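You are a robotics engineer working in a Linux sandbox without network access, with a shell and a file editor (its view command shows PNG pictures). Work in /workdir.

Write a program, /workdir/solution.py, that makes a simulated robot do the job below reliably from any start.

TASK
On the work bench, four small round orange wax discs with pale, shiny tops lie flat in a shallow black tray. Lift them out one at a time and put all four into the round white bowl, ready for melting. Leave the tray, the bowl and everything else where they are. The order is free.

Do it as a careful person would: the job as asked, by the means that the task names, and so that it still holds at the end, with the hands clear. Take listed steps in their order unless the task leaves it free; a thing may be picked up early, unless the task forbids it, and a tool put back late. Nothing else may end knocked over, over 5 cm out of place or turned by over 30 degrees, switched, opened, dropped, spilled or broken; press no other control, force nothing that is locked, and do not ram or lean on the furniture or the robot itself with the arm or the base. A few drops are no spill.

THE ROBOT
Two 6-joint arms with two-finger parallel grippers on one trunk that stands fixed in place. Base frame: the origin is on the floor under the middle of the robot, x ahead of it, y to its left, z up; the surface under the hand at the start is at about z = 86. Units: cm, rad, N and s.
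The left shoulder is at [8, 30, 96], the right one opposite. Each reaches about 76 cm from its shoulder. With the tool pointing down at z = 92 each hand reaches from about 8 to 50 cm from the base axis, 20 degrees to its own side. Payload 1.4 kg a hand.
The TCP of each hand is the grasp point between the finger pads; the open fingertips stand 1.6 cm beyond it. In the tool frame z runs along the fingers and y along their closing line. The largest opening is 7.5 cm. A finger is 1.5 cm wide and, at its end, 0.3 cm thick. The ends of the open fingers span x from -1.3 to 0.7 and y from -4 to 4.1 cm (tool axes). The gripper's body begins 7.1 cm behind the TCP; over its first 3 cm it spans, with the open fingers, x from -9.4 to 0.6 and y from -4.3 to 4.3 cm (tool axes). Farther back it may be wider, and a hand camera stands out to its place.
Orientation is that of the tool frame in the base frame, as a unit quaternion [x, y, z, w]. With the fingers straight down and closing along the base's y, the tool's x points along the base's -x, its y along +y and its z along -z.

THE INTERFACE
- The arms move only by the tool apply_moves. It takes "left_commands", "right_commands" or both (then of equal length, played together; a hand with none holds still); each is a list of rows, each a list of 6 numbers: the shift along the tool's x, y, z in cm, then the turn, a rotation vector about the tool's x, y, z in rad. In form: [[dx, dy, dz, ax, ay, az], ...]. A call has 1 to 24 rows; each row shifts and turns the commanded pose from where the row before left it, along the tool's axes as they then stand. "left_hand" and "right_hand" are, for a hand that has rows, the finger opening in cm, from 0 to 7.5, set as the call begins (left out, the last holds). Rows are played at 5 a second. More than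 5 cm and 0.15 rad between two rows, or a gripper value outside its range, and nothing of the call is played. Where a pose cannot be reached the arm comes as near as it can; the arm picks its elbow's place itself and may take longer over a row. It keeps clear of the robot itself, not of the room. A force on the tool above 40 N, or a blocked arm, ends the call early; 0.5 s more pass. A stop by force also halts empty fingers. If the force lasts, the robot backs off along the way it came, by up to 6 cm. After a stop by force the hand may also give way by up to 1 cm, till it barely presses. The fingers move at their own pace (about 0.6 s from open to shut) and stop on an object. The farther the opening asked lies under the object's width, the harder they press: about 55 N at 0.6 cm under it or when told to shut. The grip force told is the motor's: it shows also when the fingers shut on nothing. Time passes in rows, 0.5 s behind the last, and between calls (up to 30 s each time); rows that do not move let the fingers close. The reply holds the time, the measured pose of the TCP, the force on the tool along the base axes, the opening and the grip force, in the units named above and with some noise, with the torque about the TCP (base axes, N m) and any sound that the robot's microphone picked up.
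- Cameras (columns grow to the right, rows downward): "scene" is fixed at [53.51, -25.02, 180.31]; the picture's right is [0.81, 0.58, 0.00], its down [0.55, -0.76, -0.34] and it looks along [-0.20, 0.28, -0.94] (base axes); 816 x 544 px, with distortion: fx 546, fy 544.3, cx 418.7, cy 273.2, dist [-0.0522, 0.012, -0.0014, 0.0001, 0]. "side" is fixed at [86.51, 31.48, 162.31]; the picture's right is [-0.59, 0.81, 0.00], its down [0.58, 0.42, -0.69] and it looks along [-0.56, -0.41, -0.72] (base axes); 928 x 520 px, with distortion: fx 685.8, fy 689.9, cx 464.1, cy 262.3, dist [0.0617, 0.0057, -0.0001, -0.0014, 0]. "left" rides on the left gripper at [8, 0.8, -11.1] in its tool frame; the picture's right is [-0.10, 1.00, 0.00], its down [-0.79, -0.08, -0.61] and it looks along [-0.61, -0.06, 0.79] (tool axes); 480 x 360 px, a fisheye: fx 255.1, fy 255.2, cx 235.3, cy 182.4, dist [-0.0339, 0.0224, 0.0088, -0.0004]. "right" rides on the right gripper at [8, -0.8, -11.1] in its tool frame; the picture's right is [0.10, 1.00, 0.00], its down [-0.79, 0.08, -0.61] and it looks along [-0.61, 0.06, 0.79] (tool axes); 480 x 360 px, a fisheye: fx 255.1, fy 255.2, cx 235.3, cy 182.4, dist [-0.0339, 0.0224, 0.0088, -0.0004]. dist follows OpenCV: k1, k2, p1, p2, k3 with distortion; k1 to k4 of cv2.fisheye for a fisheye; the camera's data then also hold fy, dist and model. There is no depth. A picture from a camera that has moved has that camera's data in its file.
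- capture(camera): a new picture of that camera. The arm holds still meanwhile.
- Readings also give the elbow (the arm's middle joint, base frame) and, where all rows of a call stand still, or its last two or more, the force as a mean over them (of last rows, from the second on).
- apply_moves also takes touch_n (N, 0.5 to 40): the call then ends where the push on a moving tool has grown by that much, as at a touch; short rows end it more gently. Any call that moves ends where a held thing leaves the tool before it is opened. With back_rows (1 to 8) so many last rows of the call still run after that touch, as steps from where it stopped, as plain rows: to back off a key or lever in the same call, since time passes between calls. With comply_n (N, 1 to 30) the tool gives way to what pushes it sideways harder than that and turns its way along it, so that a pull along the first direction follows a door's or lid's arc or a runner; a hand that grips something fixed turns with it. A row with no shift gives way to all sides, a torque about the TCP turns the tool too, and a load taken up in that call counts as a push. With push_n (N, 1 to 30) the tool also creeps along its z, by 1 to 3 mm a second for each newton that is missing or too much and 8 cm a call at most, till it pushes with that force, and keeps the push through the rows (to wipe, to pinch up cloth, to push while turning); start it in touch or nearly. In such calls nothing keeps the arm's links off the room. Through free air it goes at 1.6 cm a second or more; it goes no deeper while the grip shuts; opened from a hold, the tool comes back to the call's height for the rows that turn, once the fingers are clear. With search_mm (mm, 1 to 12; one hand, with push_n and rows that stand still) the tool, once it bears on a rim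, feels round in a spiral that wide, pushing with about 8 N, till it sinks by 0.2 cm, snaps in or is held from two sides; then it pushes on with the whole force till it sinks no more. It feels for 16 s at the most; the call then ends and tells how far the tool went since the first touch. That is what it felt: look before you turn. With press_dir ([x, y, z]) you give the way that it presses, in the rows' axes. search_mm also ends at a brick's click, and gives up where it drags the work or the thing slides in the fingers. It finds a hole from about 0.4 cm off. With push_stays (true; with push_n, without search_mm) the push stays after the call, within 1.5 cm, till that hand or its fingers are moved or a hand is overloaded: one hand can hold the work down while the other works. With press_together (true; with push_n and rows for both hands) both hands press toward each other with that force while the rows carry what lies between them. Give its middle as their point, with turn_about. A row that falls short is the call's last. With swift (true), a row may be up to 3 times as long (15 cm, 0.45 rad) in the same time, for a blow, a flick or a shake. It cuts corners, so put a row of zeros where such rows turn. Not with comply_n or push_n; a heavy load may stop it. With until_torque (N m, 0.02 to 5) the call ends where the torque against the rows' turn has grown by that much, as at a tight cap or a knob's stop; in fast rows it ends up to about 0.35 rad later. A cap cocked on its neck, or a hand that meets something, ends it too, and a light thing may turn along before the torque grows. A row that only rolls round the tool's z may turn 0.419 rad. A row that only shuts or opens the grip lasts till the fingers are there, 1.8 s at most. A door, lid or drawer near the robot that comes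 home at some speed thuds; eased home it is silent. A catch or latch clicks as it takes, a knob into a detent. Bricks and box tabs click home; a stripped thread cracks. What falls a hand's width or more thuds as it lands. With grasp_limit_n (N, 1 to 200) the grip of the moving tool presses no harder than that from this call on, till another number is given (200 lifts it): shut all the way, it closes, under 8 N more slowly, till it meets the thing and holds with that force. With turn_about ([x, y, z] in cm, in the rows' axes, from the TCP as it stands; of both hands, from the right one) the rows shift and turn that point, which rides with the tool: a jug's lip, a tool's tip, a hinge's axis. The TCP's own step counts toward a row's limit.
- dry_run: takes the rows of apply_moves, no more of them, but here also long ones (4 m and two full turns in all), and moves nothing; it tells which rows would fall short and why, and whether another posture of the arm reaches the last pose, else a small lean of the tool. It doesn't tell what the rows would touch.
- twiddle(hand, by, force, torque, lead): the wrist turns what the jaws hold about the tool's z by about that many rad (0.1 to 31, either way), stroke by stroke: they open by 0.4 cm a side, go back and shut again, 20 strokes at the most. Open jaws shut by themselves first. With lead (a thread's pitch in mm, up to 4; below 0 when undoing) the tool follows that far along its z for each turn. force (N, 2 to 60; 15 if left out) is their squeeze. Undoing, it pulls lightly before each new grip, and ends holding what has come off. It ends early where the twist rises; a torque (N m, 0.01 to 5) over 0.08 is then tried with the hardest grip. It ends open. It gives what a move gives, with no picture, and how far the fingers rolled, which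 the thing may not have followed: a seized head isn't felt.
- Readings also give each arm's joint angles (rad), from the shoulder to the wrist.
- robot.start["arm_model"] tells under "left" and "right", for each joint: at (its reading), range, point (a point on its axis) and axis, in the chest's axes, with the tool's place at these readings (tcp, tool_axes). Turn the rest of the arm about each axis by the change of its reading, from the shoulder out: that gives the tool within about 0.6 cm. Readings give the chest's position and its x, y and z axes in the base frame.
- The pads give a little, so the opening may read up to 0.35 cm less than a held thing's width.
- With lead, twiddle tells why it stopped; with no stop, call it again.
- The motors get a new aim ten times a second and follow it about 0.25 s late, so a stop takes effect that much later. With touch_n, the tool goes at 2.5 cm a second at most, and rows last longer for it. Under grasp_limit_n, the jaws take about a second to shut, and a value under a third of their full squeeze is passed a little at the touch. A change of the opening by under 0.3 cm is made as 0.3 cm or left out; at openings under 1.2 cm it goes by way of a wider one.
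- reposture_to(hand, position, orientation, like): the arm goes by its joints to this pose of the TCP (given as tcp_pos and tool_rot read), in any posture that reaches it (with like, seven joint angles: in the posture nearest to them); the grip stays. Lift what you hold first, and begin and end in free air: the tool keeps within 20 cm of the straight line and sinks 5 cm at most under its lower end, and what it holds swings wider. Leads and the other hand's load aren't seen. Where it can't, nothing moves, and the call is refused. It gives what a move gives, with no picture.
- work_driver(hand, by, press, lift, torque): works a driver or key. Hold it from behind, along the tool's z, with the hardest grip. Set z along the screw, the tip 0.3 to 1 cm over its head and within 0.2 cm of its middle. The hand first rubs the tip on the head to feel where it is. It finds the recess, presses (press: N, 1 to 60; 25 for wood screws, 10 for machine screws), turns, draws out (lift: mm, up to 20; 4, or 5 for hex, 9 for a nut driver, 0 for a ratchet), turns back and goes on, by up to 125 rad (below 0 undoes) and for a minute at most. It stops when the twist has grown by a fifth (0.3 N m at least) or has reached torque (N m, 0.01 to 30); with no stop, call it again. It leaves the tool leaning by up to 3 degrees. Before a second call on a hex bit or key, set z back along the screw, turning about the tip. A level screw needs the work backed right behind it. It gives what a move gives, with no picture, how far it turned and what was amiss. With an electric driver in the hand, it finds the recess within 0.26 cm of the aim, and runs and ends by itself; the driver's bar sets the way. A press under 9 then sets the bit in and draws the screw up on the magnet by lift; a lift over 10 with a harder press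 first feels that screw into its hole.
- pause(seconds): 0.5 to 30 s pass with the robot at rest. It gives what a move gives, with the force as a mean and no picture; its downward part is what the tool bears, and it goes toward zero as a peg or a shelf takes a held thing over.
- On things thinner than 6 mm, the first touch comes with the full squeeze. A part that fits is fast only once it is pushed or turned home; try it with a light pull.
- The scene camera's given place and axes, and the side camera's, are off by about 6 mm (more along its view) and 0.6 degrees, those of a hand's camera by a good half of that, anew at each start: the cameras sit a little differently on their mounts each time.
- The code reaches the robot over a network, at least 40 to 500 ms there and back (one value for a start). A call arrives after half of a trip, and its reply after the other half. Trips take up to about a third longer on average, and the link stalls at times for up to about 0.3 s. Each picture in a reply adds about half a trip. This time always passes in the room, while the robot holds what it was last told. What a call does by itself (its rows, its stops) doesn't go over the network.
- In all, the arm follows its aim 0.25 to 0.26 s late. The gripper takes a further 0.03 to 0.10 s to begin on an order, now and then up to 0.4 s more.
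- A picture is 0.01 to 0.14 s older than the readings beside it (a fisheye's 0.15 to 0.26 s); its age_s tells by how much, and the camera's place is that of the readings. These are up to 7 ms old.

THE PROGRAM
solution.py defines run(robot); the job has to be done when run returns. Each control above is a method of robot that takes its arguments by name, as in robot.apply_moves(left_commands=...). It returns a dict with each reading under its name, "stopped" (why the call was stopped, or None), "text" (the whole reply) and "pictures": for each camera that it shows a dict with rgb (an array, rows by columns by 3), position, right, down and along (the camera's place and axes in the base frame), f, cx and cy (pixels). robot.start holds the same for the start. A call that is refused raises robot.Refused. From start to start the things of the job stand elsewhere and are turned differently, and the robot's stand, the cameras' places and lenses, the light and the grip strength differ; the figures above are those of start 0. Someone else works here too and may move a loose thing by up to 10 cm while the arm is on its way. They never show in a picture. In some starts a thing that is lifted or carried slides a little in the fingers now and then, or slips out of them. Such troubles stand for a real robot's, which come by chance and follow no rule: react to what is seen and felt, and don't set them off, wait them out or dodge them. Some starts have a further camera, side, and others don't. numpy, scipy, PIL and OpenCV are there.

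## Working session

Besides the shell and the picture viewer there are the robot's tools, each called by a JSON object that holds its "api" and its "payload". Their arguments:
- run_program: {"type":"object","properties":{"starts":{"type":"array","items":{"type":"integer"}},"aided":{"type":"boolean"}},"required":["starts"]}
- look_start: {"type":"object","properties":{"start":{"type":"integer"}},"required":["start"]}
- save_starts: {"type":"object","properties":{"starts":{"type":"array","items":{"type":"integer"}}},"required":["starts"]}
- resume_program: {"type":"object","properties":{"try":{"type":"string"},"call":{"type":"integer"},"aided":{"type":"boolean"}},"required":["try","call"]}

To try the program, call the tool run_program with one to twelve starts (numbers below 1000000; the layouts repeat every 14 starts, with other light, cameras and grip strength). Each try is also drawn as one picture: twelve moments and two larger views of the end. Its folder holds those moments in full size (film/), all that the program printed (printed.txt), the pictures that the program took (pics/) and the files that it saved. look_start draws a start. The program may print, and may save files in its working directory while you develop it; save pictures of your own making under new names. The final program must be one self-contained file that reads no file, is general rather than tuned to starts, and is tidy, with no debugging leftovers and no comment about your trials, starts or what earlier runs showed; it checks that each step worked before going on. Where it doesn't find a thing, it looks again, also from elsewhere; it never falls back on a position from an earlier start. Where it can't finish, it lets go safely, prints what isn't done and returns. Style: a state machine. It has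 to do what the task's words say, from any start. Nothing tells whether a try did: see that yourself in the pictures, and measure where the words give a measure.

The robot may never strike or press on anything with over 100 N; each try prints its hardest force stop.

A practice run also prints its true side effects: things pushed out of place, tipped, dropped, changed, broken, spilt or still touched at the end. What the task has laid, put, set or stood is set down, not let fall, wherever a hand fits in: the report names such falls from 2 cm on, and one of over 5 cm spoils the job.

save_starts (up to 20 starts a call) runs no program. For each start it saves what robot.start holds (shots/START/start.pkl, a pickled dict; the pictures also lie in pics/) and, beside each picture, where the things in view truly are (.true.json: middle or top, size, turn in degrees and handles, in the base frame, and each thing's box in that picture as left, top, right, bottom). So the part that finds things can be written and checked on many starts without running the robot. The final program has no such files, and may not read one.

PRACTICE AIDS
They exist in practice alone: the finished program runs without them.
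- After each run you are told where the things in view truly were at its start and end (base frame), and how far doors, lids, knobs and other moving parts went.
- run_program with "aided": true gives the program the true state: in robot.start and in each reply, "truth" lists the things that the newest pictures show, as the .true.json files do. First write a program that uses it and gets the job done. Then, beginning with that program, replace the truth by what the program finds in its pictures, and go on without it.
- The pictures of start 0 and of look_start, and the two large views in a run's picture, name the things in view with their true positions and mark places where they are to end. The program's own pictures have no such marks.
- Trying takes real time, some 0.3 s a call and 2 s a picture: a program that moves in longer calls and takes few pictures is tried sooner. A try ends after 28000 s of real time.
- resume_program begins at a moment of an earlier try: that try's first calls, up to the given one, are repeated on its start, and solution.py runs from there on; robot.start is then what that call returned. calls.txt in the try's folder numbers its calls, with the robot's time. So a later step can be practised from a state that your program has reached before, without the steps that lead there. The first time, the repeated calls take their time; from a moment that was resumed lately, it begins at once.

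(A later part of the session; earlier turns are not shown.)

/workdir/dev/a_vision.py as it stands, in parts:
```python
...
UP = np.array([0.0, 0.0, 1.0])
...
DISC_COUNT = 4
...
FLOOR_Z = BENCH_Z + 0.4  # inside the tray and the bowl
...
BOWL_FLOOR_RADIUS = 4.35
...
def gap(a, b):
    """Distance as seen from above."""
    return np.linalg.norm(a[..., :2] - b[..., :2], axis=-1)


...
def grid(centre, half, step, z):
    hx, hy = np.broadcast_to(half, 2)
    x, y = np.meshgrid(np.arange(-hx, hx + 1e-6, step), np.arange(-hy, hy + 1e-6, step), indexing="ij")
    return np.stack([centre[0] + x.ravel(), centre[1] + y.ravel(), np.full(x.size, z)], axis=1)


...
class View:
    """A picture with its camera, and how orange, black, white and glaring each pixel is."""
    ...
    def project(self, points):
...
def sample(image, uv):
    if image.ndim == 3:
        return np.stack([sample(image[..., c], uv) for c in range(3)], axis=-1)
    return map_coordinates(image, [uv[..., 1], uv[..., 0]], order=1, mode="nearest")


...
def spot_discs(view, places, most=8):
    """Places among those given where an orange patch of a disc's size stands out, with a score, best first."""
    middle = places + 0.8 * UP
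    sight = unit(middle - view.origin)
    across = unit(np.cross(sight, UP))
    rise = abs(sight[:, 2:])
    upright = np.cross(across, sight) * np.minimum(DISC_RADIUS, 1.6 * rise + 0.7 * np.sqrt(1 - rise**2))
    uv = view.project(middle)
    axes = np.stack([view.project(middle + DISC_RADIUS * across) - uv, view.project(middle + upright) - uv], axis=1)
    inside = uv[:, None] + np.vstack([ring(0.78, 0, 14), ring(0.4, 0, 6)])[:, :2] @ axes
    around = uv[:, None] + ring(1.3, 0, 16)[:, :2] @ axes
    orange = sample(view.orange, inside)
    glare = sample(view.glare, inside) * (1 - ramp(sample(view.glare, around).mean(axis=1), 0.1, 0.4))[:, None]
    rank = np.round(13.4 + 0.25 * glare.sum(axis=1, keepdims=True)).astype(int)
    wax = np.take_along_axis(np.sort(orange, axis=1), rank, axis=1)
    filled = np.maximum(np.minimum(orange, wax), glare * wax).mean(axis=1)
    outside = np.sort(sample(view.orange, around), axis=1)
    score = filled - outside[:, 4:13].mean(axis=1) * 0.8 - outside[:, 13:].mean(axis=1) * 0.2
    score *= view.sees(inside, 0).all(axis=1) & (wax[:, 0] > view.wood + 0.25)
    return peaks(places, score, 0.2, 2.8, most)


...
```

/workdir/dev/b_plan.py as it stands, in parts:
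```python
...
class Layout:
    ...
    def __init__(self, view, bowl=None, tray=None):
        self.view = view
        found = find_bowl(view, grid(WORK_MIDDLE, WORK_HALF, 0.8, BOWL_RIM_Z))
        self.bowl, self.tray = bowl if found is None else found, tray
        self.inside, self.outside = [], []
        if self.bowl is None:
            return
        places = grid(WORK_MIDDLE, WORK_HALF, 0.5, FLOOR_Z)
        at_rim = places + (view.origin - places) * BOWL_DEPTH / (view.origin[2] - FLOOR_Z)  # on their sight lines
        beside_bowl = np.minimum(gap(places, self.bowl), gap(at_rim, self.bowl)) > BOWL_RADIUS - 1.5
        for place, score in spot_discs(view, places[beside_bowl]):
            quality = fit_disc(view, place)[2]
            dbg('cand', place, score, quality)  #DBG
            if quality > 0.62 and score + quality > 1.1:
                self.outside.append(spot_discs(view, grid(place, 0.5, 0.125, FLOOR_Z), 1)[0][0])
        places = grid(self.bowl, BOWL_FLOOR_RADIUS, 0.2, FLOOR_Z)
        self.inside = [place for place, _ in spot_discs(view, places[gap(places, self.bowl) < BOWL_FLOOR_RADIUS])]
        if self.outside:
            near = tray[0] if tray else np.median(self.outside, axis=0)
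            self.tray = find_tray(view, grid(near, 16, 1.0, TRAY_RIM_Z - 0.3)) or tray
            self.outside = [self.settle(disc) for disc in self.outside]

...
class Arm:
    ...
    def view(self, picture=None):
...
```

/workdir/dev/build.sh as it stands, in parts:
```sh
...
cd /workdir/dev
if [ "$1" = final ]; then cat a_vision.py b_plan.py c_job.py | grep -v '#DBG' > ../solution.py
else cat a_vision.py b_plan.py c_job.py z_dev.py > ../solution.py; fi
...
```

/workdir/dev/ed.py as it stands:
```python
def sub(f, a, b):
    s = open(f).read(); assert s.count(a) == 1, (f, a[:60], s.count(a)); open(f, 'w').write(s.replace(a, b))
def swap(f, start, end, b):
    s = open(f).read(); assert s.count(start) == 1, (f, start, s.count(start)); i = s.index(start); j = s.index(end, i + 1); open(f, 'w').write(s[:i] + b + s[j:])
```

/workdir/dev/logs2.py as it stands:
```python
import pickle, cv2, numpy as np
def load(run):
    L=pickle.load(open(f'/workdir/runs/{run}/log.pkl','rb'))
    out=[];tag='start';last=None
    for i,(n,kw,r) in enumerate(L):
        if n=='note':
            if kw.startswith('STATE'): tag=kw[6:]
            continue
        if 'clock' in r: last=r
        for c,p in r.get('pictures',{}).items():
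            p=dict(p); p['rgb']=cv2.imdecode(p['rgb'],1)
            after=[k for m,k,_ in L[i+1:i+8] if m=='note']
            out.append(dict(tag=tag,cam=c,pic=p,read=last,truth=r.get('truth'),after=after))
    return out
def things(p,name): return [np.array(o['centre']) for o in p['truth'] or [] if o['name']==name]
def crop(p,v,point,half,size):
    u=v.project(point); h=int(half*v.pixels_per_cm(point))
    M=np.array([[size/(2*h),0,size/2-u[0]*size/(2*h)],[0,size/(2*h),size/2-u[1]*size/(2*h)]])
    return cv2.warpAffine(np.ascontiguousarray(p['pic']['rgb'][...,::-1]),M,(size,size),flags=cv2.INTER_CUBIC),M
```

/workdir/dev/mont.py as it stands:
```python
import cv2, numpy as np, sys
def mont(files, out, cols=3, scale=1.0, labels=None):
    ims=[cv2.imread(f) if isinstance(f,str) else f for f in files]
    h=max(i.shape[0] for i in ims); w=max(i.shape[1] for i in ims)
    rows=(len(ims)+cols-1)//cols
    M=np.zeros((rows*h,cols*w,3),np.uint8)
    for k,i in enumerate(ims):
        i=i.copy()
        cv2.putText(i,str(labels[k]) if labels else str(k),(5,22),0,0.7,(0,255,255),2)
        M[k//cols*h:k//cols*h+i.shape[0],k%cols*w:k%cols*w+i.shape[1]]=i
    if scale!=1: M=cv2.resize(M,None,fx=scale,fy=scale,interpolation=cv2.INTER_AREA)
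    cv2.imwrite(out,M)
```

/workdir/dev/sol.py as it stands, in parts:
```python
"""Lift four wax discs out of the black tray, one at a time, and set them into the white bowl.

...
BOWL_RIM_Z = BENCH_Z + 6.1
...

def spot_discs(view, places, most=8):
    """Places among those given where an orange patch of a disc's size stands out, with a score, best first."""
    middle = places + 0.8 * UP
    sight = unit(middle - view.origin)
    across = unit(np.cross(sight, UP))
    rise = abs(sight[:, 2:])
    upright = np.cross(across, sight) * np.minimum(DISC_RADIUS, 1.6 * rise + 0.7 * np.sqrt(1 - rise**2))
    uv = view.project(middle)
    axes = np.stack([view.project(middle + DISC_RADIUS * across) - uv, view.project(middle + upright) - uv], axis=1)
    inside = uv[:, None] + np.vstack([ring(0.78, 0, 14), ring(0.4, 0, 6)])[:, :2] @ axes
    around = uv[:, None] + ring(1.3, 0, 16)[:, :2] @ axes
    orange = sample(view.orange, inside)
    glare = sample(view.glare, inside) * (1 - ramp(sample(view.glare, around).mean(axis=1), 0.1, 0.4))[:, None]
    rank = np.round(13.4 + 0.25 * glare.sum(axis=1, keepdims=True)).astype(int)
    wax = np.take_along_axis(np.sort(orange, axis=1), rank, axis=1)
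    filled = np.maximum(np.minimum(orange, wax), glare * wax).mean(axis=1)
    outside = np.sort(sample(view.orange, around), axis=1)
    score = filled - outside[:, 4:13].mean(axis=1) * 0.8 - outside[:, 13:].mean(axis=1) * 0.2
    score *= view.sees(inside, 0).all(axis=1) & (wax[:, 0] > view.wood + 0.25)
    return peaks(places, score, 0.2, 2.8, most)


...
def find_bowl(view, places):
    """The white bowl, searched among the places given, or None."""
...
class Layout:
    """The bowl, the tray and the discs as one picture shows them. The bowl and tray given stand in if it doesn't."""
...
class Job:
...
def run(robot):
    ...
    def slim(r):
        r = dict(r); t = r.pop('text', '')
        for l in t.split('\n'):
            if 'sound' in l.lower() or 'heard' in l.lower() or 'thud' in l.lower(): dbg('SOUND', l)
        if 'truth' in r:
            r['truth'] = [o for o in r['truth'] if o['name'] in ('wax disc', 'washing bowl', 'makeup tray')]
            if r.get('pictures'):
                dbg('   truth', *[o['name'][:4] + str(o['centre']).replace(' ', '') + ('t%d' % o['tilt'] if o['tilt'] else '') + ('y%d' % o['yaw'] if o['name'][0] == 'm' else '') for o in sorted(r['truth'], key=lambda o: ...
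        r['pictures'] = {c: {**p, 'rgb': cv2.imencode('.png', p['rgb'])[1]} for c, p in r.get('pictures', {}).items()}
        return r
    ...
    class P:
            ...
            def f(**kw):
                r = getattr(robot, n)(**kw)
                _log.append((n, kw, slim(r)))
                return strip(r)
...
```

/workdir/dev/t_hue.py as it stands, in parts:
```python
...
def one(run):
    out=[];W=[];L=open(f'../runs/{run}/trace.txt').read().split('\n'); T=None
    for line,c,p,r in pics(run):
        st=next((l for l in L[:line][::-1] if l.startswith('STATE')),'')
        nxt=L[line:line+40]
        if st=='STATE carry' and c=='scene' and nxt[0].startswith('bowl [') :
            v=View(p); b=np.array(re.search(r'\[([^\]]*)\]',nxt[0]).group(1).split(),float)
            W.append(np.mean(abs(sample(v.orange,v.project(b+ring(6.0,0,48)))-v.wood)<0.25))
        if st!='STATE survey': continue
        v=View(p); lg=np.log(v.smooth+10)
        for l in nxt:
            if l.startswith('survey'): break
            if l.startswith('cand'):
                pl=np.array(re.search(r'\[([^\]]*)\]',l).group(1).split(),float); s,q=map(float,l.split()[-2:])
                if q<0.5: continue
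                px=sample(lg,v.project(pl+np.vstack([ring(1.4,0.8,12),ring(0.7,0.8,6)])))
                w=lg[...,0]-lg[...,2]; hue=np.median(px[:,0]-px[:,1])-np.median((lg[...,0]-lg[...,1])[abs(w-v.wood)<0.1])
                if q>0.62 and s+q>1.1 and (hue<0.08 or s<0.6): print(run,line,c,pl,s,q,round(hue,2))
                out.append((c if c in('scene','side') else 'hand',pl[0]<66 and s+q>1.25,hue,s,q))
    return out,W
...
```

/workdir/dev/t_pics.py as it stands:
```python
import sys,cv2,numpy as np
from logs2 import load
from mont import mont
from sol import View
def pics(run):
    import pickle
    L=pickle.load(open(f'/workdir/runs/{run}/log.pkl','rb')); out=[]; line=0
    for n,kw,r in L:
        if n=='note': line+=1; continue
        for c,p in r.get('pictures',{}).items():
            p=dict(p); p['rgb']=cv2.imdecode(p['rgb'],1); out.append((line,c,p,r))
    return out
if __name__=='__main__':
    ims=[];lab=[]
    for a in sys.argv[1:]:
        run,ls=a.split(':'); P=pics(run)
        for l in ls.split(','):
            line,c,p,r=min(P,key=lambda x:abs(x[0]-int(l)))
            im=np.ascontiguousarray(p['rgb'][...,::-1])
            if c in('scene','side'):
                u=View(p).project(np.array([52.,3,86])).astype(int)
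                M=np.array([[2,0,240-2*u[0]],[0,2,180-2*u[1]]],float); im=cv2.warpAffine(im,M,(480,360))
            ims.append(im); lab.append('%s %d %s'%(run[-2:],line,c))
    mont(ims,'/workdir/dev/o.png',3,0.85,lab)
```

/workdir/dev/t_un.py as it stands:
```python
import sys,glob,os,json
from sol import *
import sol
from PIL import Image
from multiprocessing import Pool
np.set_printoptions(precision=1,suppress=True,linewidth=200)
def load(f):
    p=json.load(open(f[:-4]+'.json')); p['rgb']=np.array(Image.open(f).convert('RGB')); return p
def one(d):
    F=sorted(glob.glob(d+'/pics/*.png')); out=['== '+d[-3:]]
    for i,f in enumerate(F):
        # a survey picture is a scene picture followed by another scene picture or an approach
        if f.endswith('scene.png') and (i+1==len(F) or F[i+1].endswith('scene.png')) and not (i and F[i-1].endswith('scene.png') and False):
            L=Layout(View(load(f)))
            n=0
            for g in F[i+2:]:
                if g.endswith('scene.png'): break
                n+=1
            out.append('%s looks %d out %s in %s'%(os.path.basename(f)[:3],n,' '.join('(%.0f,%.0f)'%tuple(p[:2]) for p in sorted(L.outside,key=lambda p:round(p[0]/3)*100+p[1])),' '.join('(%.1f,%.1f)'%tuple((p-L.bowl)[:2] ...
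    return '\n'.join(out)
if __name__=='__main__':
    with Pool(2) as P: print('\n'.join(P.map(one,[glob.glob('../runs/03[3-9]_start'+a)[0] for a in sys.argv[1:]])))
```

```bash
cd /workdir/dev && cat > /tmp/d.py <<'EOF'
import sys; sys.path.insert(0,'/workdir/dev')
from t_un import *
from mont import mont
ims=[];lab=[]
pk=sol.peaks
for s,n in (('104','212'),('110','211'),('106','207')):
    p=load(f'/workdir/runs/034_start{s}/pics/{n}_scene.png'); v=View(p); L=Layout(v)
    places=grid(L.bowl,BOWL_FLOOR_RADIUS,0.2,FLOOR_Z); places=places[gap(places,L.bowl)<BOWL_FLOOR_RADIUS]
    sol.peaks=lambda a,b,c,d,e:pk(a,b,-1,d,5)
    print(s,'wood %.2f'%v.wood,[((q-L.bowl)[:2].round(1).tolist(),round(float(x),2)) for q,x in sol.spot_discs(v,places)])
    sol.peaks=pk
    u=v.project(L.bowl-3*UP); M=np.array([[3,0,150-3*u[0]],[0,3,150-3*u[1]]])
    ims.append(cv2.warpAffine(np.ascontiguousarray(p['rgb'][...,::-1]),M,(300,300))); lab.append(s)
    ims.append(cv2.warpAffine(cv2.cvtColor((v.orange*159).astype(np.uint8),cv2.COLOR_GRAY2BGR),M,(300,300))); lab.append('')
mont(ims,'/workdir/dev/o.png',6,0.66,lab)
EOF
python3 /tmp/d.py
```

```text
104 wood 0.61 [([1.9, -0.7], 0.87), ([-2.1, 1.1], 0.53), ([-2.5, -1.7], 0.07), ([-1.9, 3.9], -0.0), ([-0.9, -4.1], -0.0)]
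110 wood 0.52 [([2.3, -0.3], 0.78), ([-2.1, 0.7], 0.55), ([-1.3, -2.1], 0.12), ([-2.5, 3.5], -0.0), ([0.3, 2.3], -0.0)]
106 wood 0.48 [([2.3, -0.5], 0.77), ([-2.4, 0.7], 0.61), ([-0.1, 2.5], 0.14), ([-3.9, -1.7], -0.0), ([-1.9, -3.8], -0.0)]
```

View /workdir/dev/o.png

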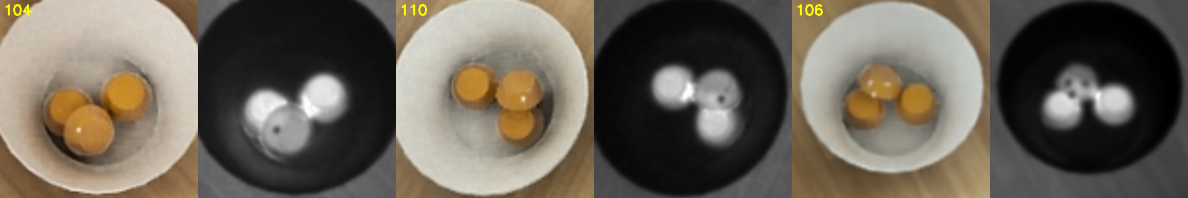

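```bash
cd /workdir/dev && cat > t_in2.py <<'EOF'
import sys,glob,os,pickle
import sol
from sol import *
from t_pics import pics
from multiprocessing import Pool
import inspect
src=inspect.getsource(sol.spot_discs).replace("def spot_discs(view, places, most=8):","def spot2(view, places, most, least, k):").replace("score = filled - outside[:, 4:13].mean(axis=1) * 0.8 - outside[:, 13:].mean(axis=1) * 0.2","score = filled - k*(outside[:, 4:13].mean(axis=1) * 0.8 + outside[:, 13:].mean(axis=1) * 0.2)").replace("score, 0.2, 2.8","score, least, 2.8")
exec(src)
V=[(0.2,1),(0.02,1),(0.2,0.6),(0.3,0.6),(0.35,0.4),(0.45,0.4)]
def one(run):
    L=[l for l in open(f'/workdir/runs/{run}/trace.txt')]; out=[]
    for line,c,p,r in pics(run):
        if c not in('scene','side') or 'truth' not in r or not any('STATE survey' in l for l in L[max(line-3,0):line]): continue
        B=[np.array(o['centre']) for o in r['truth'] if o['name']=='washing bowl']
        if not B: continue
        D=[np.array(o['centre'])-B[0] for o in r['truth'] if o['name']=='wax disc']; D=[d for d in D if np.hypot(*d[:2])<5]
        v=View(p); b=find_bowl(v,grid(B[0],4,0.8,BOWL_RIM_Z))
        if b is None: continue
        places=grid(b,BOWL_FLOOR_RADIUS,0.2,FLOOR_Z); places=places[gap(places,b)<BOWL_FLOOR_RADIUS]
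        row=[len(D)]
        for least,k in V:
            F=[q-b for q,_ in spot2(v,places,8,least,k)]
            row+=[len(F),max([min(gap(f,d) for d in D) if D else 9 for f in F],default=0)]
        out.append(row)
    return out
runs=[os.path.basename(r) for r in sorted(glob.glob('/workdir/runs/02[27]_*')+glob.glob('/workdir/runs/03[12]_*'))]
with Pool(2) as P: A=np.array([r for rs in P.map(one,runs) for r in rs])
for i,v in enumerate(V):
    n,e=A[:,1+2*i],A[:,2+2*i]
    print(v,' '.join('%d: %d miss %d extra %d |'%(k,(A[:,0]==k).sum(),((A[:,0]==k)&(n<k)).sum(),((A[:,0]==k)&(n>k)).sum()) for k in range(5)),'err',np.percentile(e[A[:,0]==3],[50,90,100]).round(2))
EOF
python3 t_in2.py
```

```text
(0.2, 1) 0: 63 miss 0 extra 0 | 1: 75 miss 0 extra 0 | 2: 75 miss 0 extra 0 | 3: 98 miss 16 extra 0 | 4: 38 miss 30 extra 0 | err [0.29 0.55 0.6 ]
(0.02, 1) 0: 63 miss 0 extra 0 | 1: 75 miss 0 extra 0 | 2: 75 miss 0 extra 0 | 3: 98 miss 2 extra 0 | 4: 38 miss 13 extra 0 | err [0.29 0.55 0.93]
(0.2, 0.6) 0: 63 miss 0 extra 0 | 1: 75 miss 0 extra 0 | 2: 75 miss 0 extra 0 | 3: 98 miss 0 extra 0 | 4: 38 miss 6 extra 0 | err [0.35 0.66 0.71]
(0.3, 0.6) 0: 63 miss 0 extra 0 | 1: 75 miss 0 extra 0 | 2: 75 miss 0 extra 0 | 3: 98 miss 3 extra 0 | 4: 38 miss 16 extra 0 | err [0.29 0.66 0.71]
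(0.35, 0.4) 0: 63 miss 0 extra 0 | 1: 75 miss 0 extra 0 | 2: 75 miss 0 extra 0 | 3: 98 miss 0 extra 0 | 4: 38 miss 10 extra 1 | err [0.43 0.71 0.85]
(0.45, 0.4) 0: 63 miss 0 extra 0 | 1: 75 miss 0 extra 0 | 2: 75 miss 0 extra 0 | 3: 98 miss 2 extra 0 | 4: 38 miss 21 extra 0 | err [0.38 0.71 0.85]
```

```bash
cd /workdir/dev && python3 - <<'EOF'
from ed import *
A,B='a_vision.py','b_plan.py'
sub(A,"def spot_discs(view, places, most=8):","def spot_discs(view, places, most=8, crowded=False):")
sub(A,"    outside = np.sort(sample(view.orange, around), axis=1)\n","    outside = np.sort(sample(view.orange, around), axis=1) * (0.6 if crowded else 1.0)\n")
sub(B,"""        self.inside = [place for place, _ in spot_discs(view, places[gap(places, self.bowl) < BOWL_FLOOR_RADIUS])]
""","""        places = places[gap(places, self.bowl) < BOWL_FLOOR_RADIUS]
        self.inside = [place for place, _ in spot_discs(view, places, DISC_COUNT, crowded=True)]
""")
EOF
./build.sh final; mkdir -p old/v18; cp a_vision.py b_plan.py c_job.py old/v18/; python3 t_det.py 0 40 | cut -c1-150; python3 t_un.py 104 110 106 | grep -E '^(==|2[0-9][0-9])' | cut -c1-110; ls ../runs/034_start110/pics/*.png | xargs -n1 basename | tail -14 | tr '\n' ' '; python3 - <<'EOF'
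import sys,glob; sys.path.insert(0,'/workdir/dev')
import cv2; from mont import mont
F=[f for f in sorted(glob.glob('/workdir/runs/034_start110/pics/*left.png')) if 211<int(f.split('/')[-1][:3])<232][:3]
mont([cv2.imread(f) for f in F],'/workdir/dev/o.png',3,0.75,[f.split('/')[-1] for f in F])
EOF
```

```text
(16, 'scene', 4, 4, True, 0, np.float64(0.25), (0.69, 0.91), ((0.26, 0.57), [74.0, -10.0]))
(27, 'side', 2, 4, True, 0, np.float64(0.2), (0.92, 0.95), ((0.22, 0.39), [60.0, 7.0]))
(32, 'side', 4, 4, True, 0, np.float64(0.56), (1.07, 0.96), ((0.27, 0.56), [69.0, -10.0]))
scene 40 rel err [0.16  0.251 0.28 ] worst good [(0.69, 0.91), (0.8, 0.88), (0.82, 0.93)]
side 40 rel err [0.185 0.311 0.56 ] worst good [(0.76, 0.92), (0.96, 0.73), (0.74, 0.95)]
== 104
212 looks 3 out (48,-6) in (1.9,-0.7) (-2.1,1.1) (-2.4,-1.7)
244 looks 0 out  in (2.1,-0.7) (-1.8,1.7) (-1.8,-1.7)
== 110
211 looks 2 out (54,-4) in (2.3,-0.3) (-2.1,0.5) (-0.3,-1.7)
251 looks 0 out  in (2.5,-0.1) (-2.3,0.9) (-0.8,-2.1)
== 106
207 looks 3 out (50,-5) in (2.3,-0.5) (-2.1,0.9) (0.3,2.5)
235 looks 0 out  in (2.5,-0.7) (-2.4,0.9) (-0.7,-2.1) (-0.1,2.7)
190_right.png 194_right.png 211_scene.png 213_scene.png 215_left.png 217_left.png 223_scene.png 226_left.png 228_left.png 232_left.png 237_scene.png 240_left.png 242_left.png 251_scene.png 
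```

View /workdir/dev/o.png

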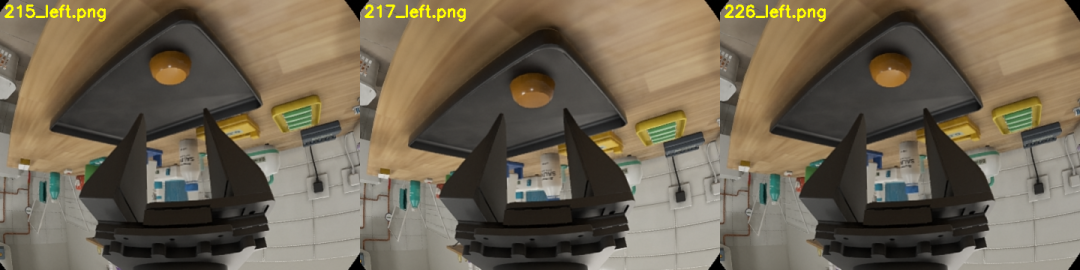

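```bash
cd /workdir && md5sum solution.py && wc -l solution.py && awk 'length>120' solution.py | wc -l && grep -cE 'dbg|DBG|truth|pickle' solution.py
```

```text
c5121e112563f43bd03f3dc8d00b28e9  solution.py
1035 solution.py
0
0
```

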